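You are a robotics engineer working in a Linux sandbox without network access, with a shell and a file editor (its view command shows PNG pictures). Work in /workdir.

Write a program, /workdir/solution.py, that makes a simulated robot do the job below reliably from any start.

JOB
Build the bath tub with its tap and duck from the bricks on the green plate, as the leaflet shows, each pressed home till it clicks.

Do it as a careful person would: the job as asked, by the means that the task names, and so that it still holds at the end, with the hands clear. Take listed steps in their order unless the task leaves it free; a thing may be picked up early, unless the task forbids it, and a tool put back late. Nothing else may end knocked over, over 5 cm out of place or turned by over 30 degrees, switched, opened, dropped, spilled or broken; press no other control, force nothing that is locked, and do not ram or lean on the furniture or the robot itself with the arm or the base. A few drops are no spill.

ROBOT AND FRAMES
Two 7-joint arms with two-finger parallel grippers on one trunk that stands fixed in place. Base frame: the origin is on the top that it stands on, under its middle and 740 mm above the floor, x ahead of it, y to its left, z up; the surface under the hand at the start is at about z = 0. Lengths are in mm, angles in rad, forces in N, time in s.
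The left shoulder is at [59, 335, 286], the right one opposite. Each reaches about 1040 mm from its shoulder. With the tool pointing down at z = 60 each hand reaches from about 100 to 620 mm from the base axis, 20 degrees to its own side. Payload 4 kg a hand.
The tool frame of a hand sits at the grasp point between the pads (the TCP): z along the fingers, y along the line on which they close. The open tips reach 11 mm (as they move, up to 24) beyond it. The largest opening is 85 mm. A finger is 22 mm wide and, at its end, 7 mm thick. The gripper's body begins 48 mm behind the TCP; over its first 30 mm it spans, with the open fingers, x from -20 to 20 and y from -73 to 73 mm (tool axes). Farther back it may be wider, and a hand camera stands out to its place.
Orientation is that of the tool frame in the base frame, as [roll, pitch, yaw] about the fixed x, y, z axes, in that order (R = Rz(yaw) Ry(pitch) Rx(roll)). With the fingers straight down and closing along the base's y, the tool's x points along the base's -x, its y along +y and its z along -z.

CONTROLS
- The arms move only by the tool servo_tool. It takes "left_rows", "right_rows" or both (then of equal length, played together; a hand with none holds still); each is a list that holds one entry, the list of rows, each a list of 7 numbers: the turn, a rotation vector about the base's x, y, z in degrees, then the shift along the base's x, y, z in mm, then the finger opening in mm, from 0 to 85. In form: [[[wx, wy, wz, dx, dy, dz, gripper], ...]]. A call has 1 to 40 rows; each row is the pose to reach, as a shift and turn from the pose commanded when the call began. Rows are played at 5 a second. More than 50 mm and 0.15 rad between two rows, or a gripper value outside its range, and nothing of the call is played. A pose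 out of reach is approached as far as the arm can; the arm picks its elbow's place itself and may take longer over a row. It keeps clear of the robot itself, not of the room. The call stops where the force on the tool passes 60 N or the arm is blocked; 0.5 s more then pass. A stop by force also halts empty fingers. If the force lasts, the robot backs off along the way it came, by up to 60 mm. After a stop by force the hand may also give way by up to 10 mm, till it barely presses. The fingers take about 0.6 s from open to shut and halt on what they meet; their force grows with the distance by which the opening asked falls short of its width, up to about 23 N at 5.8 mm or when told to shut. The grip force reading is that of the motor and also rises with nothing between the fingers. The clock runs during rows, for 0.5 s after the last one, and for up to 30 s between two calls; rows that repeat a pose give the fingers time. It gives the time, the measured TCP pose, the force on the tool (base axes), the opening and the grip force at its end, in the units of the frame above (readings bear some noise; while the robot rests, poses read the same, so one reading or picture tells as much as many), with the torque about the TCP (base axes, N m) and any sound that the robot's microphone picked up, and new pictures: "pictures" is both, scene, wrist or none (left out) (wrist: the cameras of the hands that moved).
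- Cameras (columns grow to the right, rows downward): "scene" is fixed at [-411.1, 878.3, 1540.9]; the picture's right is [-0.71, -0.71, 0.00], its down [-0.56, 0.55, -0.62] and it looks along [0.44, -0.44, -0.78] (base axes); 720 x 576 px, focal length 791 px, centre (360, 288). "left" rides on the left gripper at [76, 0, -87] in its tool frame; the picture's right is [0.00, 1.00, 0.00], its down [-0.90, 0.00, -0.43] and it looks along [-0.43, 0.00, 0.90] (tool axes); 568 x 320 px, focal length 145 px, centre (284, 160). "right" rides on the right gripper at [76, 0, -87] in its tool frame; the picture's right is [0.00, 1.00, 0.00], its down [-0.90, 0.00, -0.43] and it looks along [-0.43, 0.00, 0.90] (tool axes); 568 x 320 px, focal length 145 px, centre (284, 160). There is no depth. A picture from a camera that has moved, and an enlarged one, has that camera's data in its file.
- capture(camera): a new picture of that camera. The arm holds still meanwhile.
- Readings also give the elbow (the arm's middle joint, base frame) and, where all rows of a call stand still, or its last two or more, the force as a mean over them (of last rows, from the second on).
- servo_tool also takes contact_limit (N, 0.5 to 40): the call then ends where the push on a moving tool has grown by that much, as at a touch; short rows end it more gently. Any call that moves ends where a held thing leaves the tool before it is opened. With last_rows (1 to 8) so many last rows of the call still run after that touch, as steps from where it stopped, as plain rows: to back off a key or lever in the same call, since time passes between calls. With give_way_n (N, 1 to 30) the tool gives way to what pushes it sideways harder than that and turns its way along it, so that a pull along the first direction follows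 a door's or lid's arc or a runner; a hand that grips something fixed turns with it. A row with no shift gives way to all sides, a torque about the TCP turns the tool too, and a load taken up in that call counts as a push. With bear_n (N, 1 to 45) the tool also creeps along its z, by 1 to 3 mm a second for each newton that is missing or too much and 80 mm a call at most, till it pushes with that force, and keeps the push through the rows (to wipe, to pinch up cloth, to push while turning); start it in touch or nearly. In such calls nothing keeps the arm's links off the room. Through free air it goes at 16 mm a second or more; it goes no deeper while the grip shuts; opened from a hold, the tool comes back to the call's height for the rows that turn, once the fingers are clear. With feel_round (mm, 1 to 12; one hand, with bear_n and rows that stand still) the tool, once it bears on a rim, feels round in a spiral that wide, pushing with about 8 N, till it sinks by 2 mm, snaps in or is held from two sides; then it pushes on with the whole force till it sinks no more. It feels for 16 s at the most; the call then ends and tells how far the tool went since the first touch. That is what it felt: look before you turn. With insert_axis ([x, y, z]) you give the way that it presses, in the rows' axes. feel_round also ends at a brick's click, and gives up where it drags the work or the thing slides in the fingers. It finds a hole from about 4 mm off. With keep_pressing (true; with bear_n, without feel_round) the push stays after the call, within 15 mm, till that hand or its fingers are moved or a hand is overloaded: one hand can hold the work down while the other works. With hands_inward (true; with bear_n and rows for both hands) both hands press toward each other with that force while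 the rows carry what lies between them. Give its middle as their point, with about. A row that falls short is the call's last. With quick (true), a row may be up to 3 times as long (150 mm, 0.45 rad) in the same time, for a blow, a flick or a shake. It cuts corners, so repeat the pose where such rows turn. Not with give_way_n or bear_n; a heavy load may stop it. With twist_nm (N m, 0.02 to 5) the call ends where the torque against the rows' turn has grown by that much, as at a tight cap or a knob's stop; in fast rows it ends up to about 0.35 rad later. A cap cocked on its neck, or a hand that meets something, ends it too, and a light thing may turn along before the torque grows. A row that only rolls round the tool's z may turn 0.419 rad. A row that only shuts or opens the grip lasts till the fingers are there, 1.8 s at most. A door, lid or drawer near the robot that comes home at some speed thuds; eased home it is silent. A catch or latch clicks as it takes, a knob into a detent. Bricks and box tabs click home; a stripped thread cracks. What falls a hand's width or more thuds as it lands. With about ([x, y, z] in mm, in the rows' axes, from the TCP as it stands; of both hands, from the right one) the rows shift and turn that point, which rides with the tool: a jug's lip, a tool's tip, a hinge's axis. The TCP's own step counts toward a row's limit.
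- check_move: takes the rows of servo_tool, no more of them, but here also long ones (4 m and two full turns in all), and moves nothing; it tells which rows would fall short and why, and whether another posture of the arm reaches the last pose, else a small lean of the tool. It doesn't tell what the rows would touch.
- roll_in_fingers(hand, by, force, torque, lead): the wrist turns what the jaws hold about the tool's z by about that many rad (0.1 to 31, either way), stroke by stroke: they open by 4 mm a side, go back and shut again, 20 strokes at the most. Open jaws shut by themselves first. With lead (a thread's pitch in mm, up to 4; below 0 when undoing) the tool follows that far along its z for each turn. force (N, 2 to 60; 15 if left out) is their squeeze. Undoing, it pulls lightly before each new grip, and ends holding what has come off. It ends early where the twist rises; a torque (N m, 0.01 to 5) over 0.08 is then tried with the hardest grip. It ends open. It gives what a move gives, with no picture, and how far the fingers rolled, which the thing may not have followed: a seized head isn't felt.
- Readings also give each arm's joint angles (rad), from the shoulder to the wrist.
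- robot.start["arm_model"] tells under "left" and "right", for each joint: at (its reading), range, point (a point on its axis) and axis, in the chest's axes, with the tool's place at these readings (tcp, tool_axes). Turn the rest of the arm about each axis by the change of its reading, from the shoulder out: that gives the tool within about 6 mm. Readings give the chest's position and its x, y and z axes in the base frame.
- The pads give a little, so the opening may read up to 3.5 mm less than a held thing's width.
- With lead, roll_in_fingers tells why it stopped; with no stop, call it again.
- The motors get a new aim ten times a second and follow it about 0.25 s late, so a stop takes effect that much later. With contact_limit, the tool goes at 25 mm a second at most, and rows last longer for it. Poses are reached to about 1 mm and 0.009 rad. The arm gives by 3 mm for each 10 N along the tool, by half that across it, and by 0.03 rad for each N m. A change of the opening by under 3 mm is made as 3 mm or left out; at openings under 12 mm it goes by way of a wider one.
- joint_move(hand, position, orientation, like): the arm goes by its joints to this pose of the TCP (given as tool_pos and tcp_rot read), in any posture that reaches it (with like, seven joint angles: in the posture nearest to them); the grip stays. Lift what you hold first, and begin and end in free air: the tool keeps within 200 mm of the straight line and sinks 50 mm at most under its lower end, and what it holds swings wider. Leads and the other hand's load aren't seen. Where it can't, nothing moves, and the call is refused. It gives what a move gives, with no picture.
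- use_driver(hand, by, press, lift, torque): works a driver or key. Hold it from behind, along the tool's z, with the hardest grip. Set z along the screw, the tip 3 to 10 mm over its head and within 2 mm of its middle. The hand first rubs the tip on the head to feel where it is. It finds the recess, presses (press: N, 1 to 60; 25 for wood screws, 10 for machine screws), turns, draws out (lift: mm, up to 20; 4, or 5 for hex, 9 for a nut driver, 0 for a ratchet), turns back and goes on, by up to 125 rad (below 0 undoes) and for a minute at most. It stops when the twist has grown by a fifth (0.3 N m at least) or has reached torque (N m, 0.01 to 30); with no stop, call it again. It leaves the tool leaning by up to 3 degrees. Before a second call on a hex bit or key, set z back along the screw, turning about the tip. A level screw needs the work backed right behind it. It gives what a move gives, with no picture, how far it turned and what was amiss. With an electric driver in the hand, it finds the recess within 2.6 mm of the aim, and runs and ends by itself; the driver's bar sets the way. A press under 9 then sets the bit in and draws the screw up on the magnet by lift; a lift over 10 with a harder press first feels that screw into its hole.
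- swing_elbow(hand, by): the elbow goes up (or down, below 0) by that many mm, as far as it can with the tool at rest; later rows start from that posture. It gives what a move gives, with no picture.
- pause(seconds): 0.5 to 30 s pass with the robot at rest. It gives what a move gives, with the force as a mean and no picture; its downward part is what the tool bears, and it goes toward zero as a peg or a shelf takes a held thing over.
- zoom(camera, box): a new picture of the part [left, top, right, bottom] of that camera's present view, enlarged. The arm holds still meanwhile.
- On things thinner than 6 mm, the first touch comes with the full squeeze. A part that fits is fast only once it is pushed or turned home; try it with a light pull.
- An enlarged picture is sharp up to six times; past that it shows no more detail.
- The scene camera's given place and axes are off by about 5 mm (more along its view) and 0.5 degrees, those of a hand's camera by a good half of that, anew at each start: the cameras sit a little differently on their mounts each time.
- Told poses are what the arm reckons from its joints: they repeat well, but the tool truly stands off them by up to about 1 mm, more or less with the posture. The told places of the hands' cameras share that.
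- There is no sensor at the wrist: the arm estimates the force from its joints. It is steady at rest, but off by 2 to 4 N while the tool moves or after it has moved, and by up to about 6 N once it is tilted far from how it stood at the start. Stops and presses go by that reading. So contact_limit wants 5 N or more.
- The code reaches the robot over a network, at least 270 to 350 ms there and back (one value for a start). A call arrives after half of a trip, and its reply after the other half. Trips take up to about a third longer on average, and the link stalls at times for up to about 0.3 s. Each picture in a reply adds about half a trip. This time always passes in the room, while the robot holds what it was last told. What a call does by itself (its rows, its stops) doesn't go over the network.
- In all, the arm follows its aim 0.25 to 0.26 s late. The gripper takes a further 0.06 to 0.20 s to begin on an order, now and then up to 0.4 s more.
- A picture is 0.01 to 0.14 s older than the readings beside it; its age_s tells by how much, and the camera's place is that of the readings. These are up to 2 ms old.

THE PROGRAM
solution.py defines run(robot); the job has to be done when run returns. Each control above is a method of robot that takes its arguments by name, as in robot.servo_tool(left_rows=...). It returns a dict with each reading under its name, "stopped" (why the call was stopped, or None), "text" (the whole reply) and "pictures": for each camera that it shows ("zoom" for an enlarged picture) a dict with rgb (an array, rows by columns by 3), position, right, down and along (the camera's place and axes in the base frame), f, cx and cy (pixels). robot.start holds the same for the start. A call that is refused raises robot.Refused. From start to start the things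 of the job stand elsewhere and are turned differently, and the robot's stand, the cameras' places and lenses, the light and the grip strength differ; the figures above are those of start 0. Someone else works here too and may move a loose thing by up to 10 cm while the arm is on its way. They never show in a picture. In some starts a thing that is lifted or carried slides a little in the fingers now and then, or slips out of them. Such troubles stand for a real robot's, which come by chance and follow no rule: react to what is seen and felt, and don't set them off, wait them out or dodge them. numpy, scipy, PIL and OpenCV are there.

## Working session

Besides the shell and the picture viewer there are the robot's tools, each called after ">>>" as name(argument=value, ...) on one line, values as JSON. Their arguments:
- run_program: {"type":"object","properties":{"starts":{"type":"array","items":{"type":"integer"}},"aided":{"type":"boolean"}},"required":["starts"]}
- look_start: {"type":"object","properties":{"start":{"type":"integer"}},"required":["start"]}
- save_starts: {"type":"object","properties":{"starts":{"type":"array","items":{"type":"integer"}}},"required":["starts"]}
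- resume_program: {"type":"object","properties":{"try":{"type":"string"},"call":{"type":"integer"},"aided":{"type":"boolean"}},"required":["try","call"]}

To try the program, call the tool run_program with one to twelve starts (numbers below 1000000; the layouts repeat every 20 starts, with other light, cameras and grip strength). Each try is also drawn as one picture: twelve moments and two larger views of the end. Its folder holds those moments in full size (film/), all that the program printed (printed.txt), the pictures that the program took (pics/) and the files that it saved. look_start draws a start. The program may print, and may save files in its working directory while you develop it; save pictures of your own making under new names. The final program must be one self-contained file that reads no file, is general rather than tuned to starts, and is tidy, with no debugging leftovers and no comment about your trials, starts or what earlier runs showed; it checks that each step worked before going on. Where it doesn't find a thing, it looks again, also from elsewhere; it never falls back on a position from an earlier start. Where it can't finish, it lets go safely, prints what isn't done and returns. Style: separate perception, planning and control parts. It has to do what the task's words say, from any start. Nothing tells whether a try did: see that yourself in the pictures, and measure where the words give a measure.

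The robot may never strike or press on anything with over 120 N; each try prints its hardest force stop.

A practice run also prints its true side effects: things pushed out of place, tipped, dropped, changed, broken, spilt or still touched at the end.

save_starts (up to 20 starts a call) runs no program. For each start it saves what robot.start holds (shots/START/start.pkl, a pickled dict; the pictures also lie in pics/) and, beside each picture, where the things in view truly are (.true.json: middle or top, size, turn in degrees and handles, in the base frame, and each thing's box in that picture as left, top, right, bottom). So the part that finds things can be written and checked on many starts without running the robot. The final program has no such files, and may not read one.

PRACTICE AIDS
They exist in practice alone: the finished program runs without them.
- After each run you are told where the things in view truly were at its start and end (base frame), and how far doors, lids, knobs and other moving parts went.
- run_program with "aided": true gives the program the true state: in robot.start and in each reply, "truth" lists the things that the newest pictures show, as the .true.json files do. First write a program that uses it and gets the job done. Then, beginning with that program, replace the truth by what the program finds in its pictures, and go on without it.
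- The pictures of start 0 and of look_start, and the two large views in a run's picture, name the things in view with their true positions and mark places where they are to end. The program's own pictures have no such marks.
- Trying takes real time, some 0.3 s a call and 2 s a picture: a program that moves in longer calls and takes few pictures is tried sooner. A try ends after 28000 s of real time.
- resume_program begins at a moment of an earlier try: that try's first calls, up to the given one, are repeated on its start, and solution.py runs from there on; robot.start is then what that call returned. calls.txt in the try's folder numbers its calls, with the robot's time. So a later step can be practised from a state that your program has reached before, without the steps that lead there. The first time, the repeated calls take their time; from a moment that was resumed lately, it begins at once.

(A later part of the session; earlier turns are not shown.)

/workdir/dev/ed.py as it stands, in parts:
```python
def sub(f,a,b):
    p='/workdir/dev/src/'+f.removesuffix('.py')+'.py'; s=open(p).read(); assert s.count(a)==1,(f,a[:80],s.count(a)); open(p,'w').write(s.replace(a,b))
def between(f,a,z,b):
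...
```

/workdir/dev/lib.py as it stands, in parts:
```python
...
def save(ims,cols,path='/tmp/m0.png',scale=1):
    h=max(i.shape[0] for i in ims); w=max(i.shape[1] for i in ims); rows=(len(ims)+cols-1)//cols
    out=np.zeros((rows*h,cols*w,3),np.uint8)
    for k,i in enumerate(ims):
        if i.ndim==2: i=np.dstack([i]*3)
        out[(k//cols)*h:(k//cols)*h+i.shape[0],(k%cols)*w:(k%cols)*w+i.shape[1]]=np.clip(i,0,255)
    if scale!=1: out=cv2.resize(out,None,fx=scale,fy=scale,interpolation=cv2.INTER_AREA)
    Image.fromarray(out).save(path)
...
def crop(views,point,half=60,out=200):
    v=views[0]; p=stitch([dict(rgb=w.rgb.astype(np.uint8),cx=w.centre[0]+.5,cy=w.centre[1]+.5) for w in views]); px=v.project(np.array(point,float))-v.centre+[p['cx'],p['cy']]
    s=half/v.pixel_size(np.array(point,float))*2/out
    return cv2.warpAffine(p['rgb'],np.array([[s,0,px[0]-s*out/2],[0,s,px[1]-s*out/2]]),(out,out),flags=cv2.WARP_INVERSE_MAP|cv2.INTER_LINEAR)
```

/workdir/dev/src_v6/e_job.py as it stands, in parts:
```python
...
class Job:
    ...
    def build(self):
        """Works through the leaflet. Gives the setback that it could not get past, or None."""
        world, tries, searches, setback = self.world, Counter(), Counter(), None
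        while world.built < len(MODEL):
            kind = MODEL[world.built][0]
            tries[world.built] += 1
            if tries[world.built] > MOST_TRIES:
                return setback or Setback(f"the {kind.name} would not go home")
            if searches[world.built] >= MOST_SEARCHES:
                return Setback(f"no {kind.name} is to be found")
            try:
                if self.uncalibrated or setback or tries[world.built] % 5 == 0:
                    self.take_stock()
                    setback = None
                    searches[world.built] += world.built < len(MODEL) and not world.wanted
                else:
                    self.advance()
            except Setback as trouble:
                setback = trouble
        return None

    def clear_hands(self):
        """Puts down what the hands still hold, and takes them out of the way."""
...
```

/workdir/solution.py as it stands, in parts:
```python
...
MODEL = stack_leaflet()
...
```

View /tmp/m.png

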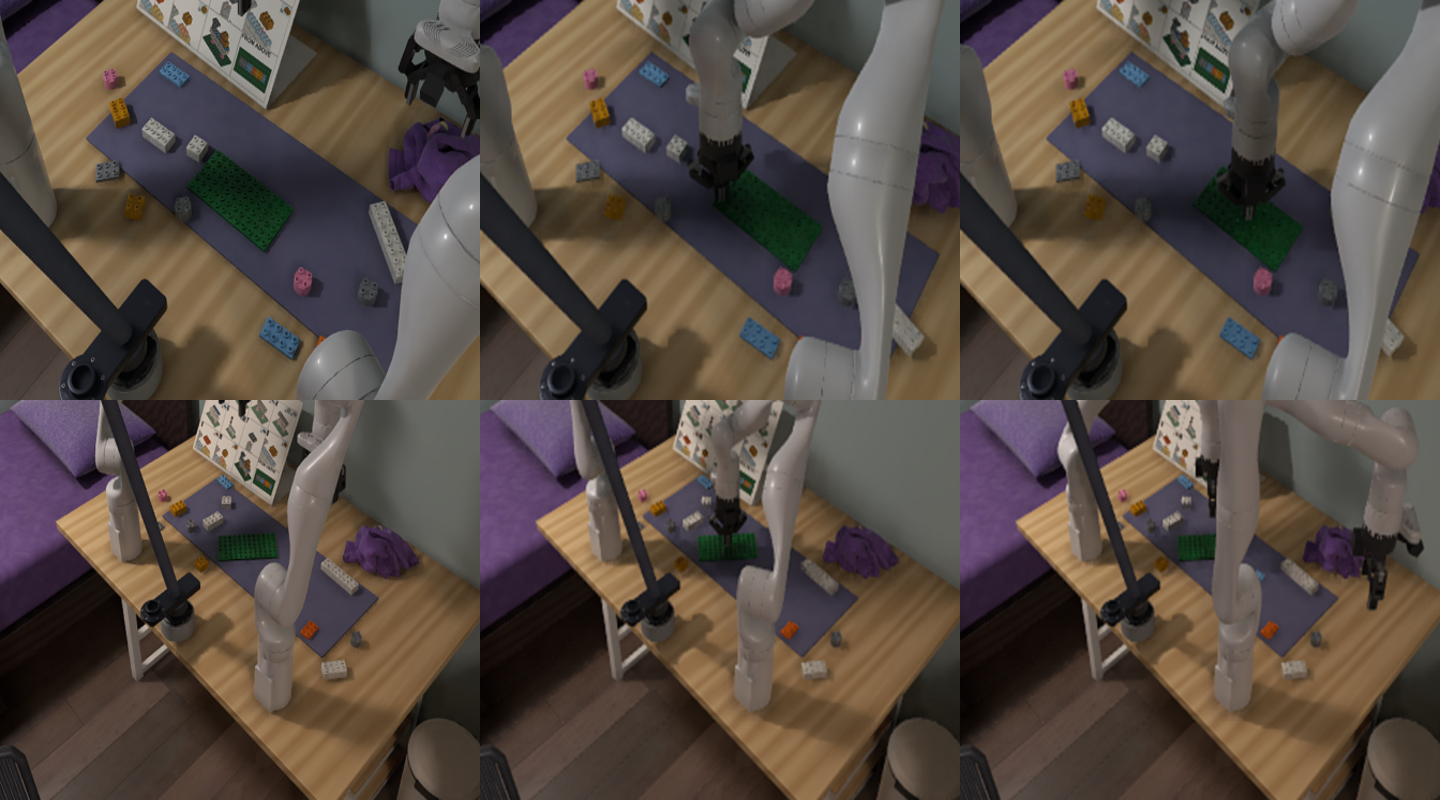

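```bash
cd /workdir && python -c "
from PIL import Image
import glob
fs=sorted(glob.glob('runs/027_start604/film/*.png'))[2:8]
print(fs)
ims=[Image.open(f) for f in fs]
w,h=ims[0].size
o=Image.new('RGB',(3*480,2*400))
for k,i in enumerate(ims): o.paste(i.crop((w*0.3,h*0.3,w*0.7,h*0.75)).resize((480,400),Image.LANCZOS),(k%3*480,k//3*400))
o.save('/tmp/m.png')"; sed -n 28,75p runs/027_start604/calls.txt | tr '\n' ';'
```

```text
['runs/027_start604/film/02_66s.png', 'runs/027_start604/film/03_104s.png', 'runs/027_start604/film/04_150s.png', 'runs/027_start604/film/05_218s.png', 'runs/027_start604/film/06_272s.png', 'runs/027_start604/film/07_378s.png']
28 60.6 s zoom;29 61.1 s zoom;30 65.6 s servo_tool;31 65.9 s zoom;32 66.4 s zoom;33 68.7 s servo_tool;34 71.1 s servo_tool;35 72.8 s servo_tool;36 77.2 s servo_tool;37 77.5 s zoom;38 78.1 s zoom;39 84.1 s servo_tool;40 86.5 s servo_tool;41 86.8 s zoom;42 87.3 s zoom;43 91.8 s servo_tool;44 92.2 s zoom;45 92.7 s zoom;46 95.5 s servo_tool;47 97.9 s servo_tool;48 99.5 s servo_tool;49 103.7 s servo_tool;50 104.0 s zoom;51 104.5 s zoom;52 109.1 s servo_tool;53 112.8 s servo_tool;54 113.1 s capture;55 113.6 s zoom;56 114.1 s zoom;57 114.6 s zoom;58 115.0 s zoom;59 115.5 s zoom;60 115.9 s zoom;61 116.4 s capture;62 116.9 s zoom;63 117.4 s zoom;64 117.9 s zoom;65 118.4 s zoom;66 118.9 s zoom;67 119.4 s zoom;68 127.6 s servo_tool;69 133.6 s servo_tool;70 133.9 s zoom;71 134.4 s zoom;72 137.2 s servo_tool;73 139.2 s servo_tool;74 141.5 s servo_tool;75 143.2 s servo_tool;
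```

View /tmp/m.png

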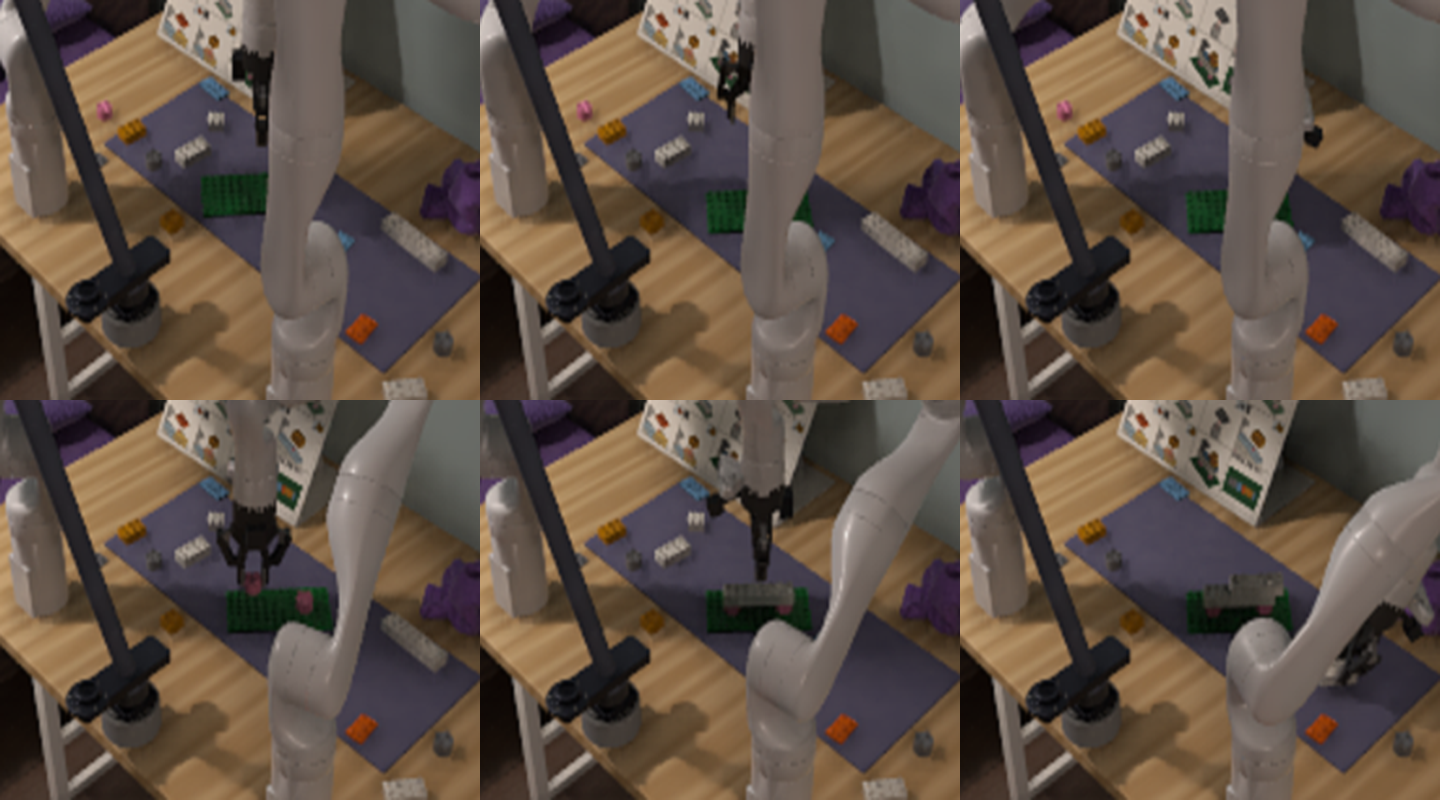

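```bash
cd /workdir && awk '/===== 1 /{c++} c>=1{print} /===== 2 /{exit}' runs/026_start529/log.txt | grep -v '^\[[^]]*\]   \. ' | cut -c1-220 | head -80
```

```text
[77 144s p40] ===== 1 pink round brick
[77 144s p40] approach
[77 144s p40] plan left pink round brick at [197.2, -130.6, 6.0] yaw24.8 t0.0 s0.76  direct=True open46 tool [198.0, -132.4, 40.2] yaw-65.2 t0.0
[80 148s p42] plan left pink round brick at [197.9, -131.2, 5.3] yaw-155.7 t0.0 s0.82  direct=True open46 tool [198.7, -133.0, 39.6] yaw-65.7 t0.0
[80 148s p42] pick
[84 156s p42] place
[87 159s p44]   piece [0.48, 0.86, -0.83] r[0.0, -0.04, 0.35] 0.65/0.68 n152
[87 159s p44]   work [243.2, 30.1, 5.9] yaw153.5 t0.1 moved [0.26, -0.01, -0.08] r[0.1, 0.08, 0.04] 0.78/0.80 n768
[87 159s p44]   sight: piece in target [0.09, 1.08, 42.88] r[-0.17, -0.12, 0.43] tips in piece [-2.47 -0.85 11.84]
[89 159s p46]   piece [-0.05, 0.01, 0.06] r[0.0, -0.04, -0.02] 0.65/0.69 n152
[89 159s p46]   work [243.2, 30.1, 5.9] yaw153.5 t0.1 moved [-0.0, 0.0, -0.0] r[-0.0, 0.03, 0.0] 0.79/0.81 n768
[89 159s p46]   sight: piece in target [0.02, 1.09, 42.97] r[-0.16, -0.19, 0.41] tips in piece [-2.42 -0.86 11.78]
[90 163s p46] set_down
[90 163s p46] set down at [210.0, -60.0, 6.0] yaw153.8 t0.0
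[93 166s p48]   piece [0.05, 0.14, -0.13] r[0.0, -0.03, 0.06] 0.67/0.57 n153
[97 175s p48] ===== 1 pink round brick
[97 175s p48] approach
[97 175s p48] plan left pink round brick at [210.0, -59.8, 6.0] yaw154.0 t0.0 s1.00  direct=True open46 tool [210.0, -59.8, 42.7] yaw-26.0 t0.0
[100 177s p50] plan left pink round brick at [210.3, -59.8, 5.4] yaw-26.0 t0.0 s0.80  direct=True open46 tool [210.3, -59.8, 42.2] yaw-26.0 t0.0
[100 177s p50] pick
[104 186s p50] place
[107 191s p52]   piece [0.68, 0.94, -0.07] r[-0.04, -0.01, -0.05] 0.67/0.72 n151
[107 191s p52]   work [243.2, 30.2, 5.7] yaw153.5 t0.1 moved [0.04, -0.12, -0.19] r[0.1, 0.19, -0.03] 0.82/0.75 n626
[107 191s p52]   sight: piece in target [0.2, 0.87, 43.71] r[-0.34, -0.28, 0.28] tips in piece [-0.68 -0.95 13.57]
[109 191s p54]   piece [0.01, -0.01, 0.0] r[-0.04, -0.01, -0.0] 0.66/0.72 n151
[109 191s p54]   work [243.2, 30.2, 5.7] yaw153.5 t0.1 moved [0.01, -0.03, -0.04] r[-0.05, -0.04, 0.01] 0.82/0.77 n627
[109 191s p54]   sight: piece in target [0.24, 0.83, 43.72] r[-0.32, -0.25, 0.27] tips in piece [-0.69 -0.94 13.57]
[110 195s p54] set_down
[110 195s p54] set down at [210.0, -60.0, 6.0] yaw153.8 t0.0
[113 198s p56]   piece [-0.29, -0.58, -0.19] r[-0.04, -0.0, 0.11] 0.66/0.64 n151
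[117 207s p56] ===== 1 pink round brick
[117 207s p56] approach
[117 207s p56] plan left pink round brick at [209.9, -59.7, 6.0] yaw153.5 t0.0 s1.00  direct=True open46 tool [209.6, -63.6, 42.7] yaw-94.0 t0.0
[120 209s p58] plan left pink round brick at [209.4, -59.9, 5.1] yaw153.7 t0.0 s0.82  direct=True open46 tool [209.1, -63.9, 41.9] yaw-93.8 t0.0
[120 209s p58] pick
[124 218s p58] place
[127 220s p60]   piece [0.77, 0.63, -0.79] r[0.02, -0.0, -0.89] 0.75/0.67 n149
[127 220s p60]   work [243.1, 30.3, 6.0] yaw153.6 t0.5 moved [0.18, 0.02, 0.31] r[-0.44, -0.34, 0.09] 0.76/0.65 n726
[127 220s p60]   sight: piece in target [0.41, -0.2, 42.5] r[0.48, 0.17, -0.87] tips in piece [-2.35  3.04 14.29]
[130 225s p62]   piece [-0.36, -0.0, 0.52] r[0.0, -0.01, 0.25] 0.75/0.77 n149
[130 225s p62]   work [243.4, 30.1, 5.7] yaw153.5 t0.2 moved [-0.36, -0.02, -0.23] r[0.35, 0.05, -0.04] 0.75/0.49 n505
[130 225s p62]   sight: piece in target [0.07, 0.82, 6.11] r[-0.32, 0.42, 0.11] tips in piece [-1.97  3.05 13.77]
[133 228s p64]   piece [-0.02, 0.32, -0.11] r[0.0, -0.01, 0.01] 0.74/0.77 n149
[133 228s p64]   work [243.2, 30.0, 5.7] yaw153.5 t0.1 moved [0.09, 0.22, 0.0] r[-0.03, 0.12, -0.04] 0.75/0.54 n516
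[133 228s p64]   sight: piece in target [-0.21, -0.12, 6.29] r[-0.29, 0.29, 0.17] tips in piece [-1.94  2.74 13.88]
[134 230s p64] press 24.0
[139 239s p64] secure; clicks 1
[141 239s p66]   work [242.2, 30.8, 5.8] yaw153.7 t0.1 moved [1.31, -0.32, 0.03] r[0.03, 0.03, 0.26] 0.80/0.75 n811
[141 239s p66]   piece [-0.06, -0.06, 0.04] r[-0.04, -0.02, -0.07] 0.86/0.81 n168
[141 239s p66] built 2
[141 239s p66] ===== 2 white 2x8 brick
```

```bash
cd /workdir && awk '/===== 13 /{c++} c>=1{print}' runs/026_start516/log.txt | cut -c1-200 | head -75
```

```text
[506 936s p200] ===== 13 yellow 2x2 brick
[506 936s p200] approach
[506 936s p200] plan right yellow 2x2 brick at [162.3, 74.6, 3.6] yaw-32.9 t9.6 s0.70  direct=True open46 tool [157.1, 74.4, 34.4] yaw57.9 t9.6
[507 941s p200]   . r 13r [-218.0, 48.1, -86.3] -> [154.9, 76.0, 83.5] yaw58.2 t9.3 F[1.3 0.7 1.5] o45.6 g0.1   [0.9, 0.7, -0.8, 1.9, 0.9, 0.9, -1.2]
[509 941s p202]   piece [0.83, -1.27, -0.58] r[-0.94, -1.58, 0.26] 0.81/0.82 n172
[509 941s p202] plan right yellow 2x2 brick at [162.4, 73.1, 3.0] yaw-32.8 t10.5 s0.82  direct=True open46 tool [156.8, 73.7, 33.8] yaw58.0 t10.5
[509 941s p202] pick
[510 945s p202]   . r 3r [-1.4, -0.1, -26.1] -> [153.4, 76.4, 57.7] yaw57.8 t10.3 F[1.1 0.8 0.6] o45.6 g0.0   
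[511 947s p202]   . r 6r [3.4, -2.7, -23.9] -> [156.8, 73.7, 33.7] yaw57.9 t10.8 F[0.5 0.4 1.3] o45.6 g0.0   
[512 948s p202]   . r 2r [0.0, 0.0, 0.0] -> [157.0, 73.6, 33.7] yaw57.8 t10.8 F[0.4 0.4 1.2] o31.9 g45.4   
[513 950s p202]   . r 5r [-3.5, 2.3, 23.7] -> [153.7, 75.7, 57.7] yaw58.3 t10.3 F[ 0.6 -0.1 -1.3] o31.9 g45.0   
[513 950s p202] place
[514 954s p202]   . r 14r [219.8, -47.0, 112.6] -> [373.5, 28.8, 170.2] yaw22.8 t0.4 F[ 0.2  0.9 -0.8] o31.9 g44.9   [0.4, 0.7, -0.8, 1.6, 0.5, 1.1, -0.9]
[516 954s p204]   piece [-0.48, 1.03, 0.29] r[2.1, -0.03, -0.75] 0.74/0.82 n148
[516 954s p204]   work [344.1, 16.5, 6.0] yaw22.6 t0.1 moved [0.03, -0.04, 0.18] r[0.04, -0.03, -0.01] 0.82/0.78 n868
[516 954s p204]   sight: piece in target [-0.23, 1.04, 37.18] r[1.72, -0.21, -0.57] tips in piece [ 0.5  -0.74  7.74]
[517 958s p204]   . r 10r [0.4, 0.1, -31.3] -> [373.6, 28.5, 138.6] yaw23.2 t1.6 F[0.3 1.2 1. ] o31.6 g44.8   
[519 958s p206]   piece [0.51, 0.21, 0.42] r[-0.0, -0.0, 0.05] 0.77/0.80 n146
[519 958s p206]   work [344.1, 16.8, 6.0] yaw22.6 t0.1 moved [0.1, 0.24, -0.06] r[-0.03, 0.03, -0.04] 0.83/0.79 n719
[519 958s p206]   sight: piece in target [-0.1, -0.06, 6.06] r[0.48, 0.04, -0.09] tips in piece [-0.01 -0.95  7.32]
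[520 961s p206]   . r 2r [0.1, 0.1, -1.4] -> [373.9, 28.8, 137.4] yaw23.2 t1.6 F[0.4 1.  0.7] o31.6 g44.3   
[520 961s p206] press 24.0
[521 963s p206]   . r 6r [-0.5, -0.6, -6.0] -> [373.7, 28.8, 136.6] yaw23.2 t1.6 F[ 0.9  0.3 10.2] o31.6 g45.5   
[522 965s p206]   . r 5r [-0.3, -0.4, -3.6] -> [373.8, 28.9, 136.5] yaw23.2 t1.6 F[-0.1 -1.5 18.1] o31.6 g45.2   
[523 966s p206]   . r 3r [-0.2, -0.2, -2.0] -> [373.7, 28.9, 136.5] yaw23.2 t1.6 F[ 0.4 -0.9 21.5] o31.6 g44.9   
[524 968s p206]   . r 3r [-0.2, -0.2, -2.0] -> [373.8, 29.0, 136.4] yaw23.3 t1.6 F[-0.1 -1.9 25.3] o31.6 g44.7   
[525 970s p206]   . r 4r [1.1, 1.2, 12.6] -> [373.7, 28.6, 136.5] yaw23.2 t1.6 F[0.4 0.7 0.9] o31.6 g44.5   
[527 970s p208]   piece [-0.13, -0.08, -0.44] r[-0.0, 0.01, 0.12] 0.77/0.82 n146
[527 970s p208]   work [344.1, 16.6, 5.9] yaw22.6 t0.1 moved [-0.06, -0.09, -0.09] r[0.02, 0.02, 0.01] 0.83/0.79 n721
[527 970s p208]   sight: piece in target [-0.09, 0.04, 3.62] r[0.46, 0.02, 0.02] tips in piece [ 0.12 -0.87  7.77]
[528 972s p208]   . r 2r [0.0, 0.0, 4.5] -> [373.8, 28.7, 140.9] yaw23.2 t1.6 F[ 0.6  0.2 -1.1] o31.6 g44.2   
[530 972s p210]   piece [-0.49, -0.31, -0.13] r[-0.0, 0.01, 0.03] 0.76/0.84 n148
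[530 972s p210]   work [344.1, 16.5, 5.9] yaw22.6 t0.1 moved [-0.09, -0.16, -0.01] r[0.02, -0.04, 0.05] 0.82/0.79 n720
[530 972s p210]   sight: piece in target [-0.21, -0.04, 7.87] r[0.44, -0.04, 0.0] tips in piece [ 0.61 -0.56  7.89]
[532 972s p212]   piece [0.03, 0.01, 0.1] r[-0.0, 0.01, -0.0] 0.77/0.83 n148
[532 972s p212]   work [344.0, 16.4, 5.9] yaw22.6 t0.1 moved [-0.04, -0.05, 0.0] r[-0.01, 0.01, -0.03] 0.84/0.79 n720
[532 972s p212]   sight: piece in target [-0.16, 0.01, 7.98] r[0.45, -0.05, 0.03] tips in piece [ 0.58 -0.57  7.79]
[533 977s p212]   . r 3r [0.2, 0.1, -2.1] -> [373.6, 28.6, 138.5] yaw23.2 t1.6 F[0.3 0.5 0.8] o31.6 g45.0   
[535 977s p214]   piece [0.27, 0.09, 0.18] r[-0.0, -0.0, 0.0] 0.76/0.79 n148
[535 977s p214]   work [344.1, 16.6, 5.8] yaw22.6 t0.1 moved [0.12, 0.13, -0.03] r[-0.01, 0.0, -0.01] 0.84/0.79 n721
[535 977s p214]   sight: piece in target [-0.31, -0.05, 5.79] r[0.45, 0.06, 0.05] tips in piece [ 0.31 -0.66  7.62]
[536 980s p214]   . r 2r [0.3, 0.2, -1.1] -> [374.3, 29.2, 137.4] yaw23.2 t1.6 F[-0.3  0.2  0.7] o31.6 g45.2   
[536 980s p214] press 24.0
[537 982s p214]   . r 6r [-0.5, -0.6, -6.0] -> [374.1, 29.0, 136.3] yaw23.2 t1.5 F[-0.4 -0.4 10.3] o31.6 g44.6   
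[538 983s p214]   . r 4r [-0.3, -0.4, -3.6] -> [374.1, 29.1, 136.3] yaw23.2 t1.5 F[-1.2 -1.8 16.2] o31.6 g45.0   
[539 985s p214]   . r 3r [-0.2, -0.2, -2.1] -> [374.1, 29.1, 136.3] yaw23.2 t1.5 F[-0.7 -1.3 19.7] o31.6 g44.7   
[540 986s p214]   . r 3r [-0.2, -0.2, -2.0] -> [374.1, 29.1, 136.2] yaw23.2 t1.5 F[-1.2 -2.1 23.5] o31.6 g44.6   
[541 988s p214]   . r 4r [1.1, 1.2, 12.5] -> [373.7, 28.6, 136.1] yaw23.2 t1.6 F[-0.6  0.   0.4] o31.6 g45.0   
[543 988s p216]   piece [0.24, 0.12, 0.18] r[-0.0, 0.0, 0.0] 0.77/0.82 n147
[543 988s p216]   work [344.2, 16.5, 5.9] yaw22.6 t0.1 moved [0.04, -0.04, 0.04] r[-0.03, 0.01, 0.02] 0.83/0.81 n720
[543 988s p216]   sight: piece in target [-0.04, 0.02, 3.54] r[0.47, 0.06, 0.04] tips in piece [ 0.07 -0.79  7.44]
[544 991s p216]   . r 2r [0.0, 0.0, 4.5] -> [373.6, 28.8, 141.1] yaw23.2 t1.6 F[0.4 1.  0.1] o31.6 g44.9   
[546 991s p218]   piece [-0.11, 0.01, -0.56] r[-0.0, 0.0, 0.01] 0.77/0.83 n148
[546 991s p218]   work [344.1, 16.7, 5.8] yaw22.6 t0.1 moved [0.06, 0.2, -0.11] r[0.0, 0.0, -0.01] 0.84/0.78 n725
[546 991s p218]   sight: piece in target [-0.23, 0.07, 8.08] r[0.47, 0.06, 0.06] tips in piece [ 0.18 -0.8   8.  ]
[548 991s p220]   piece [0.02, -0.01, 0.1] r[-0.0, 0.0, -0.03] 0.77/0.82 n148
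[548 991s p220]   work [344.1, 16.8, 5.7] yaw22.6 t0.1 moved [-0.05, 0.04, -0.03] r[0.01, -0.0, 0.01] 0.84/0.78 n724
[548 991s p220]   sight: piece in target [-0.15, 0.03, 8.21] r[0.45, 0.07, 0.01] tips in piece [ 0.16 -0.79  7.9 ]
[549 995s p220]   . r 3r [0.7, 0.3, -2.4] -> [374.7, 29.3, 138.2] yaw23.2 t1.6 F[1.  1.1 1. ] o31.6 g44.8   
[551 995s p222]   piece [-0.2, -0.13, 0.54] r[-0.0, 0.0, -0.02] 0.76/0.82 n148
[551 995s p222]   work [344.2, 16.7, 6.0] yaw22.6 t0.1 moved [0.11, -0.13, 0.22] r[0.03, -0.02, 0.01] 0.83/0.81 n714
[551 995s p222]   sight: piece in target [0.77, 0.11, 5.61] r[0.42, 0.08, -0.02] tips in piece [ 0.37 -0.67  7.37]
[552 998s p222]   . r 2r [-0.1, -0.2, -1.0] -> [374.8, 29.4, 137.3] yaw23.2 t1.6 F[0.7 0.8 0.6] o31.6 g44.9   
[552 998s p222] press 24.0
[553 1000s p222]   . r 6r [-0.5, -0.6, -6.0] -> [374.6, 29.2, 136.5] yaw23.2 t1.5 F[ 0.9  0.5 10.1] o31.6 g45.1   
[554 1002s p222]   . r 5r [-0.3, -0.4, -3.6] -> [374.6, 29.3, 136.4] yaw23.2 t1.5 F[ 0.2 -1.1 16. ] o31.6 g45.2   
[555 1003s p222]   . r 3r [-0.2, -0.2, -2.2] -> [374.5, 29.3, 136.4] yaw23.2 t1.4 F[ 0.8 -0.6 19.3] o31.6 g45.1   
[556 1005s p222]   . r 3r [-0.2, -0.2, -2.0] -> [374.6, 29.4, 136.4] yaw23.2 t1.5 F[ 0.3 -1.4 23.2] o31.6 g44.9   
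[557 1006s p222]   . r 4r [1.1, 1.3, 12.9] -> [374.4, 29.1, 136.6] yaw23.2 t1.6 F[0.9 1.2 0.9] o31.6 g44.6   
[559 1006s p224]   piece [-0.13, -0.08, -0.45] r[-0.01, 0.01, 0.12] 0.75/0.82 n148
[559 1006s p224]   work [344.1, 16.6, 5.8] yaw22.6 t0.1 moved [-0.14, 0.0, -0.11] r[-0.05, 0.02, -0.0] 0.83/0.81 n713
[559 1006s p224]   sight: piece in target [0.4, -0.13, 3.68] r[0.47, 0.08, 0.1] tips in piece [ 0.5  -0.59  7.82]
[560 1009s p224]   . r 2r [0.0, 0.0, 4.5] -> [374.5, 29.0, 141.2] yaw23.2 t1.6 F[ 0.9  1.6 -0.9] o31.6 g45.1   
[562 1009s p226]   piece [0.1, 0.1, -0.2] r[-0.01, 0.02, -0.04] 0.76/0.84 n148
[562 1009s p226]   work [344.2, 16.8, 5.8] yaw22.6 t0.1 moved [0.17, 0.08, -0.04] r[0.02, 0.02, -0.01] 0.83/0.77 n721
```

```bash
cd /workdir && awk '/===== 13 /{c++} c>=2{print}' runs/026_start516/log.txt | cut -c1-200 | head -50; cat dev/presses.py; python dev/presses.py 026 | tail -30
```

```text
[619 1082s p254] ===== 13 yellow 2x2 brick
[619 1082s p254] approach
[619 1082s p254] plan right yellow 2x2 brick at [390.3, -58.5, 6.0] yaw-67.2 t0.0 s1.00  direct=True open46 tool [390.3, -58.5, 37.2] yaw-67.2 t0.0
[620 1084s p254]   . r 4r [-2.1, 0.2, 0.6] -> [390.0, -58.9, 87.5] yaw-67.2 t0.3 F[0.1 0.9 0.2] o46.5 g0.1   
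[622 1084s p256] plan right yellow 2x2 brick at [390.3, -59.3, 5.4] yaw113.3 t0.0 s0.80  direct=True open46 tool [390.3, -59.3, 36.7] yaw-66.7 t0.0
[622 1084s p256] pick
[623 1087s p256]   . r 3r [0.3, -0.4, -26.8] -> [390.7, -59.5, 60.2] yaw-66.7 t0.2 F[1.1 0.8 0.5] o46.5 g0.1   
[624 1089s p256]   . r 6r [-0.4, 0.2, -23.5] -> [390.1, -59.0, 36.7] yaw-66.7 t0.2 F[1.7 0.8 1.2] o46.5 g0.1   
[625 1091s p256]   . r 2r [0.0, 0.0, 0.0] -> [390.2, -59.0, 36.8] yaw-66.8 t0.2 F[1.7 0.7 1.2] o31.6 g44.8   
[626 1092s p256]   . r 4r [0.1, -0.3, 23.9] -> [390.6, -59.5, 60.5] yaw-66.8 t0.2 F[ 0.9  0.5 -0.2] o31.6 g44.9   
[626 1092s p256] place
[627 1098s p256]   . r 24r [-11.5, 73.9, 90.9] -> [379.0, 14.9, 151.7] yaw83.2 t0.2 F[0.7 0.2 0.4] o31.6 g45.0   [0.2, 0.8, -1.0, 1.6, 0.7, 1.2, -0.0]
[628 1100s p256]   . r 7r [-4.2, 15.1, 18.5] -> [374.6, 29.9, 170.0] yaw112.8 t0.1 F[ 1.  -0.1  0.6] o31.6 g44.9   
[630 1100s p258]   piece [-0.37, 0.68, -0.97] r[-0.04, -0.0, 0.03] 0.68/0.74 n148
[630 1100s p258]   work [345.0, 17.8, 5.7] yaw23.0 t0.1 moved [-0.34, 0.35, -0.05] r[0.01, -0.02, 0.04] 0.79/0.69 n1193
[630 1100s p258]   sight: piece in target [-0.23, 0.21, 36.03] r[-0.17, 0.2, -0.15] tips in piece [ 0.37 -0.68  8.97]
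[631 1105s p258]   . r 10r [0.3, -0.1, -30.2] -> [374.9, 29.9, 140.1] yaw112.8 t0.1 F[ 0.6 -0.1  0.1] o31.6 g44.7   
[633 1105s p260]   piece [0.14, -0.21, 0.44] r[-0.04, 0.0, -0.04] 0.71/0.72 n148
[633 1105s p260]   work [345.0, 17.8, 5.8] yaw23.0 t0.2 moved [-0.04, -0.07, 0.12] r[0.13, -0.03, 0.02] 0.80/0.68 n852
[633 1105s p260]   sight: piece in target [0.23, 0.15, 6.43] r[-0.34, 0.24, -0.2] tips in piece [ 0.24 -0.48  8.53]
[634 1108s p260]   . r 2r [-0.1, -0.2, -1.8] -> [374.6, 29.0, 138.0] yaw112.8 t0.1 F[0.5 0.2 0.6] o31.6 g45.4   
[634 1108s p260] press 24.0
[635 1110s p260]   . r 6r [-0.5, -0.6, -6.0] -> [374.8, 29.1, 135.7] yaw112.7 t0.1 F[1.1 0.  7.2] o31.6 g45.1   
[636 1112s p260]   . r 5r [-0.4, -0.4, -4.4] -> [374.8, 29.2, 132.7] yaw112.7 t0.1 F[-0.2 -0.4 10.1] o31.6 g45.1  click 
[637 1113s p260]   . r 4r [0.4, 0.5, 5.0] -> [374.3, 28.5, 132.9] yaw112.8 t0.1 F[-0.2  0.1  0.6] o31.6 g44.5   
[638 1115s p260]   . r 2r [0.0, 0.0, 0.0] -> [374.4, 28.6, 132.9] yaw112.8 t0.1 F[0.1 0.6 0.2] o46.5 g0.0   
[639 1117s p260]   . r 5r [0.0, 0.0, 50.0] -> [375.0, 28.7, 182.7] yaw112.8 t0.0 F[0.  1.  0.1] o46.5 g0.0   
[639 1117s p260] secure; clicks 1
[641 1117s p262]   work [344.4, 17.4, 5.7] yaw23.1 t0.1 moved [-0.71, -0.11, -0.12] r[-0.13, 0.03, 0.08] 0.80/0.65 n1113
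[641 1117s p262]   piece [-0.03, -0.06, 0.0] r[-0.03, 0.01, -0.19] 0.86/0.77 n174
[641 1117s p262] built 14
[642 1124s p262]   . r 24r [-95.7, -575.9, 142.2] -> [278.6, -547.5, 325.5] yaw-39.4 t0.5 F[0.8 1.1 0.5] o46.5 g0.1   [-1.6, 0.0, -0.9, 1.8, 0.0, 1.3, 0.1]
[643 1126s p262]   . r 4r [-28.5, -12.5, 4.5] -> [250.2, -559.1, 329.2] yaw-48.5 t0.3 F[1.6 1.4 0.3] o46.5 g0.0   
[643 1126s p262] END real 1433 cpu 68
import glob,re,sys,ast
from collections import Counter
pat=sys.argv[1:] or ['018','019','023','024','025']
first=Counter(); tot=Counter(); out=[]
for f in sorted(g for p in pat for g in glob.glob(f'runs/{p}_start*/log.txt')):
    L=open(f).read().split('\n'); idx=None; seq=None; eps=[]
    for i,l in enumerate(L):
        m=re.search(r'===== (\d+) ',l)
        if m: idx=int(m.group(1))
        if l.endswith('] place'): seq=dict(idx=idx,ev=[],f=f.split('/')[1][:3]+':'+f.split('start')[1][:3],arm='?'); eps.append(seq); last=None; pend=None
        if seq is None: continue
        m=re.search(r'  \. ([lr]) ',l)
        if m and seq['arm']=='?': seq['arm']=m.group(1)
        m=re.search(r'piece in target (\[.*?\]) r(\[.*?\])',l)
        if m:
            last=(ast.literal_eval(m.group(1)),ast.literal_eval(m.group(2)))
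            if pend: seq['ev'].append('->(%.1f %.1f %.1f|%.0f %.0f %.0f)'%(*last[0],*last[1])); pend=None
        if 'press 24' in l: seq['ev'].append(' P(%.1f %.1f %.1f)'%tuple(last[0])); pend=1
        if 'press 46' in l: seq['ev'].append(' F')
        if 'click' in l and '  . ' in l: seq['ev'].append('!'); pend=None
        if ' pop' in l and '  . ' in l: seq['ev'].append('pop')
        if 'SETBACK' in l: seq['ev'].append(' <'+l.split(' : ')[-1][:50]+'>'); seq=None
        elif l.endswith('] set_down'): seq['ev'].append(' DOWN'); seq=None
        elif '] built' in l: seq=None
    for s in eps:
        t=''.join(s['ev']); tot[s['idx']]+=1
        if re.fullmatch(r' P\([^)]*\)!',t): first[s['idx']]+=1
        else: out.append((s['idx'],s['f'],s['arm'],t))
for i in range(14):
    print('==',i,first[i],'/',tot[i])
    for o in out:
        if o[0]==i: print('  ',*o[1:])
   026:517 r  P(0.4 -0.1 6.0)->(-1.1 -0.9 5.0|0 -0 -0) P(0.3 -0.2 6.2)!
   026:519 l  P(-0.4 0.1 5.2)->(-0.2 0.1 -0.1|0 -0 -0) F!
== 4 9 / 12
   026:518 r  P(1.7 0.2 6.1)->(1.7 -0.1 -1.1|0 -0 0) F!
   026:527 r  P(0.7 0.3 6.1)->(-0.5 -0.0 3.0|0 0 0) F!
   026:528 l  P(1.1 0.4 5.8)->(-0.8 -0.8 3.6|-0 -0 0) P(1.1 0.3 6.1)!
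== 5 11 / 12
   026:528 l  P(0.9 0.2 6.5)->(0.1 -0.7 4.1|-0 0 0) P(1.0 -0.4 5.8)!
== 6 12 / 12
== 7 10 / 12
   026:516 l  P(1.2 -0.2 5.9)->(-0.2 -0.2 0.2|-0 -0 -0) F!
   026:518 l  P(1.0 0.6 6.6)->(0.1 -0.1 1.1|-0 -2 -0) F!
== 8 12 / 12
== 9 12 / 13
   026:512 r  <the grey round brick slipped out of the fingers>
== 10 8 / 12
   026:516 r  P(0.1 -0.2 5.8)->(-0.6 0.1 -0.6|0 0 0) F!
   026:523 r  P(0.4 -0.4 5.3)->(0.5 0.0 2.8|-0 -2 0) F!
   026:527 r  P(-0.1 -0.2 5.8)->(-0.1 -0.0 3.6|-0 0 0) P(-0.2 0.0 6.5)!
   026:528 r  P(0.0 -0.5 5.6)->(1.1 -0.4 2.5|-1 -1 -0) F!
== 11 10 / 12
   026:518 l  P(-0.2 0.3 6.3)->(-0.2 -0.7 3.7|0 -0 -0) P(0.3 0.2 6.2)->(-0.4 -0.4 3.7|0 -0 -0) P(0.5 0.1 5.7)!
   026:527 l  P(0.7 -0.2 6.2)->(-0.4 0.0 4.0|-0 0 0) P(0.1 -0.3 6.1)!
== 12 10 / 12
   026:518 l  P(-0.3 -0.4 6.2)->(-0.1 -0.1 3.6|-0 -0 -0) P(-0.5 0.4 6.3)!
   026:527 l  P(0.5 -0.0 6.1)->(-0.7 -0.5 3.9|-0 -0 0) P(0.2 0.3 6.1)!
== 13 10 / 13
   026:512 r  P(-0.2 0.1 6.3)->(0.4 -0.3 3.3|-0 -0 -0) F F!
   026:515 r  P(-0.0 0.1 6.6)->(0.4 -0.4 3.8|-1 -1 1) P(0.2 -0.4 6.0)!
   026:516 r  P(-0.1 -0.1 6.1)->(-0.1 0.0 3.6|0 0 0) P(-0.3 -0.1 5.8)->(-0.0 0.0 3.5|0 0 0) P(0.8 0.1 5.6)->(0.4 -0.1 3.7|0 0 0) P(-0.8 -0.2 5.6)->(-0.5 0.3 3.6|0 0 0) P(-0.3 0.4 6.0)->(-0.5 0.3 3.6|0 0 -0) P(-0.1 -0.5 5.8)->(0.1 -0.5 3.8|0 0 -0) DOWN
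```

```bash
cd /workdir && cp solution.py dev/final_027.py && python - <<'E'
import sys
sys.path.insert(0,'/workdir/dev')
from ed import *
sub('e_job.py','''            except Setback as trouble:
                setback = trouble
        return None
''','''            except Setback as trouble:
                print(f"Setback at piece {world.built + 1} of {len(MODEL)}: {trouble}.")
                setback = trouble
        return None
''')
E
dev/make.sh final && diff dev/final_027.py solution.py; python - <<'E'
import ast,re,collections
src=open('/workdir/solution.py').read()
t=ast.parse(src)
names=collections.Counter(re.findall(r'[A-Za-z_]\w*',src))
defs=set()
for n in ast.walk(t):
    if isinstance(n,(ast.FunctionDef,ast.ClassDef)): defs.add(n.name)
    if isinstance(n,ast.Name) and isinstance(n.ctx,ast.Store): defs.add(n.id)
    if isinstance(n,ast.Attribute) and isinstance(n.ctx,ast.Store): defs.add(n.attr)
    if isinstance(n,ast.alias): defs.add((n.asname or n.name).split('.')[-1])
    if isinstance(n,ast.arg): defs.add(n.arg)
print('used once:',[d for d in defs if names[d]<2])
print('longest line',max(map(len,src.split('\n'))))
for i,l in enumerate(src.split('\n'),1):
    if re.search(r'open\(|print\(|truth|pickle|imread|imwrite|\bruns?\b|\btrial|start \d|TODO|debug|sleep',l): print(i,l.strip())
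E
```

```text
2145 solution.py
2115a2116
>                 print(f"Setback at piece {world.built + 1} of {len(MODEL)}: {trouble}.")
used once: ['run']
longest line 120
564 trials = [(kind, model, tops[index]) for kind in kinds if kind.colour in names
568 for (kind, model, seen), tilt in itertools.product(trials, tilts):
994 def footprint(kind, margin=0.0):
1108 sink = clearance(np.minimum(self.fixed, BOARD_H), pose, footprint(piece.kind, -4))
1377 body = np.vstack([footprint(kind) + [0, 0, z] for z in np.linspace(0, kind.height, round(kind.height / 3) + 1)])
1400 or clearance(heights, world.target, footprint(MODEL[world.built][0], -5)) < -STUD_H - 3):
1474 under, fallback, tried = footprint(kind, 12), None, 0
1675 points = footprint(kind, -4)
1696 load = arm.load and apply(arm.load.hold, footprint(arm.load.kind))
2116 print(f"Setback at piece {world.built + 1} of {len(MODEL)}: {trouble}.")
2134 print(f"The {arm.side} hand could not be cleared away: {trouble}.")
2137 def run(robot):
2143 print(f"Not done ({setback}). Still to be built in: {left}.")
2145 print("The bath tub is built.")
```

```bash
cd /workdir && grep -n '#\|"""' dev/src/b_vision.py | cut -c1-150
```

```text
1:# ======================================================================================
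2:# Perception
3:# ======================================================================================
5:HOLE, RIM, OUTLINE = range(3)         # the sorts of edge: a stud's two, and all others
8:AREA_LOW, AREA_HIGH, CELL = np.array([-100.0, -800.0]), np.array([800.0, 800.0]), 2.0       # the table's grid
12:    """A picture with its camera.
16:    """
42:        """Millimetres that one pixel spans at a point."""
46:        """The image as it lies on the x-y plane of a pose, from corner `low` to `high`."""
56:        """Gradients (x, y) of the brightness and of each colour, relative to the local level, and their noise."""
72:# ---- fitting pieces to the edges in a picture
76:    """Points on a piece's edges, as rows of: point, tangent, outward, facing, sort of edge."""
101:    """Which of the sight lines from `start` to `ends` pass through a box."""
110:    """A piece with its studs as (pose, low corner, high corner)."""
124:    """The edge samples of joined parts [(kind, pose in the whole)] that a view shows, in the whole's frame."""
147:    """Seeks each sample's edge across it. Gives its distance (mm), strength, and its change with the pose."""
182:    studs: float        # share of the visible stud edges that the picture bears out
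183:    outline: float      # the same for the outlines
196:        """How many more outline samples are borne out than chance would have it."""
201:    """Moves joined parts until their edges lie on those of the views.
205:    """
231:# ---- finding upright pieces by their studs
234:    """How much each spot of a plane looks like a stud's top: a bright ring round a dark hole."""
252:    """Likely stud tops on a plane, in views from one place: their x and y on it, and how clear they are."""
278:    """Groups studs into grids. Gives for each a map from (column, row) to the stud's index."""
305:    """Adds the studs that continue a grid, each foretold from the known studs nearest to it."""
324:    """The ways in which a kind's studs can cover a grid, as (points on the piece, stud indices)."""
339:    """The pose that puts model points on the sight lines to `seen`, about upright on the plane `ground`."""
357:    """The colour names that fit the surroundings of some points. Glare is left out where it can be."""
375:    """The upright pieces that stand within about `rise` of the plane `ground`, between two corners on it."""
401:# ---- the work, and pieces whose place is nearly known
404:    """The base plate with what is built on it, fitted from a pose that is nearly right."""
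410:    """A pose one stud away from a fit of the work that the views bear out better by `margin`, or None."""
419:    """Seeks the base plate, with what is built on it, anywhere between two corners on the table."""
447:    """The pose of the work if it lies within a few millimetres of where it was, else None.
450:    """
463:    """A piece that is expected near the pose `guess`, or None."""
481:    """Whether the views show a piece's top with its surroundings, so that it can't be part of a longer one."""
488:    """A hand camera's true seat, from sights (told camera pose, base plate in the camera's frame).
491:    """
507:# ---- finding fallen pieces by their edges
510:    """Samples along a straight edge, as rows of point and tangent."""
517:    """The same along a level circle."""
532:    """Samples of all the edges that a piece shows in a direction of its own frame."""
562:    """Like visible_edges, for a single piece that may lie any way up."""
570:    """The poses in which a piece can lie over a spot on the ground, on a face or on an edge."""
581:    """How much more clearly than its surroundings each pixel of a view lies on an edge of some slant."""
590:    """How clearly views from one place show edges of each slant, on a level square with a cell to a millimetre.
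593:    """
610:        """Where the sight lines to some points pass through the square, counted from `room` before its middle."""
616:        """How well a piece's edges are borne out if it is raised by each of `rises`, and slid along y and x."""
631:    """The best fit of a piece that lies any way up near a spot on the ground, in looks from several sides; or None."""
649:    """The pieces that may lie near some spots, first the one that explains the most edges."""
655:# ---- the table and what is fixed on it
666:    """The rows and columns of the table's grid that lie within the hull of some points, grown by `grow`."""
674:    """Raises a region of the table's grid to `value`."""
684:    """Maps of the table, seen from above: where views show the board, bare wood, corners, or anything at all."""
705:    """How strongly a picture has edges of more than one slant round each cell, within a mask."""
713:    """The places on the table where something may lie, the likeliest first."""
719:    """The corners of the play board that lies round the point `near`, or None."""
743:    """A bound on the height of what stands beyond x = `start`, such as the leaflet: wherever no bare wood was seen."""
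```

```bash
cd /workdir && sed -i 's/\btrials\b/guesses/g' dev/src/b_vision.py && grep -n -B4 -A10 'guesses' dev/src/b_vision.py | head -50 && dev/make.sh final && awk 'length>120' solution.py | wc -l
```

```text
381-    for cells in stud_lattices(spots, clarity):
382-        names = colours_at(views, tops[list(cells.values())])
383-        middle = tops[list(cells.values())].mean(axis=0)
384-        near = [view for view in views if view.inside(view.project(middle), -70 / view.pixel_size(middle))]
385:        guesses = [(kind, model, tops[index]) for kind in kinds if kind.colour in names
386-                  and len(cells) > kind.cols for model, index in lattice_windows(cells, kind)]
387-        best = None
388-        for tilts in ([(0, 0)], [(0.25, 0), (-0.25, 0), (0, 0.25), (0, -0.25)]):
389:            for (kind, model, seen), tilt in itertools.product(guesses, tilts):
390-                pose = pose_from_studs(near[0], model, seen, ground, sigmas, tilt)
391-                fit = fit_edges(near, [(kind, np.eye(4))], pose, (pose, sigmas))
392-                if fit.good and (best is None or fit.score > best.score):
393-                    best = Piece(kind, fit.pose, fit.score)
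394-            if best and best.score > 0.62:
395-                break
396-        if best:
397-            pieces.append(best)
398-    return pieces
399-
--
425-             if len(cells) >= 6 and "green" in colours_at(views, tops[list(cells.values())])]
426-    if not green:
427-        return None
428-    sigmas, nearest = np.array([20, 20, 4, 0.05, 0.05, 0.3]), KDTree(views[0].project(tops))
429:    guesses = [pose_from_studs(views[0], model, tops[index], ground, sigmas)
430-               for model, index in lattice_windows(max(green, key=len), BASE)]
431-
432-    def studs_met(pose):
433-        miss = nearest.query(views[0].project(apply(pose, BASE.studs)))[0] * views[0].pixel_size(pose[:3, 3])
434-        return np.sum(miss < 2.0)
435-
436-    fits = [fit_work(views, built, pose @ turn_z(turn))
437:            for pose in sorted(guesses, key=studs_met)[-4:] for turn in BASE.turns[:2 if built else 1]]
438-    fit = max((fit for fit in fits if fit.good), key=lambda fit: fit.score, default=None)
439-    for _ in range(BASE.cols if fit else 0):
440-        if (pose := better_stud_offset(views, built, fit, 0.02)) is None:
441-            break
442-        fit = fit_work(views, built, pose, 1.0)
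443-    return fit
444-
445-
446-def track_work(views, built, last):
447-    """The pose of the work if it lies within a few millimetres of where it was, else None.
--
630-def fit_fallen(looks, kind, spot):
631-    """The best fit of a piece that lies any way up near a spot on the ground, in looks from several sides; or None."""
632-    span, rises = round(max(44, kind.half[0] + 12)), np.arange(-4, 22, 2)
633-    maps = [EdgeMap(views, spot + [0, 0, 15], span) for views in looks]
634:    guesses = []
635-    for pose in resting_poses(kind, spot):
2145 solution.py
0
```

```bash
cd /workdir && sed -i '386s/^/ /' dev/src/b_vision.py && sed -n 385,386p dev/src/b_vision.py && dev/make.sh final && awk 'length>120' solution.py | wc -l && diff dev/final_027.py solution.py; md5sum solution.py
```

```text
        guesses = [(kind, model, tops[index]) for kind in kinds if kind.colour in names
                   and len(cells) > kind.cols for model, index in lattice_windows(cells, kind)]
2145 solution.py
0
564,565c564,565
<         trials = [(kind, model, tops[index]) for kind in kinds if kind.colour in names
<                   and len(cells) > kind.cols for model, index in lattice_windows(cells, kind)]
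---
>         guesses = [(kind, model, tops[index]) for kind in kinds if kind.colour in names
>                    and len(cells) > kind.cols for model, index in lattice_windows(cells, kind)]
568c568
<             for (kind, model, seen), tilt in itertools.product(trials, tilts):
---
>             for (kind, model, seen), tilt in itertools.product(guesses, tilts):
2115a2116
>                 print(f"Setback at piece {world.built + 1} of {len(MODEL)}: {trouble}.")
f819b68e70cae602700af3a04bc39260  solution.py
```

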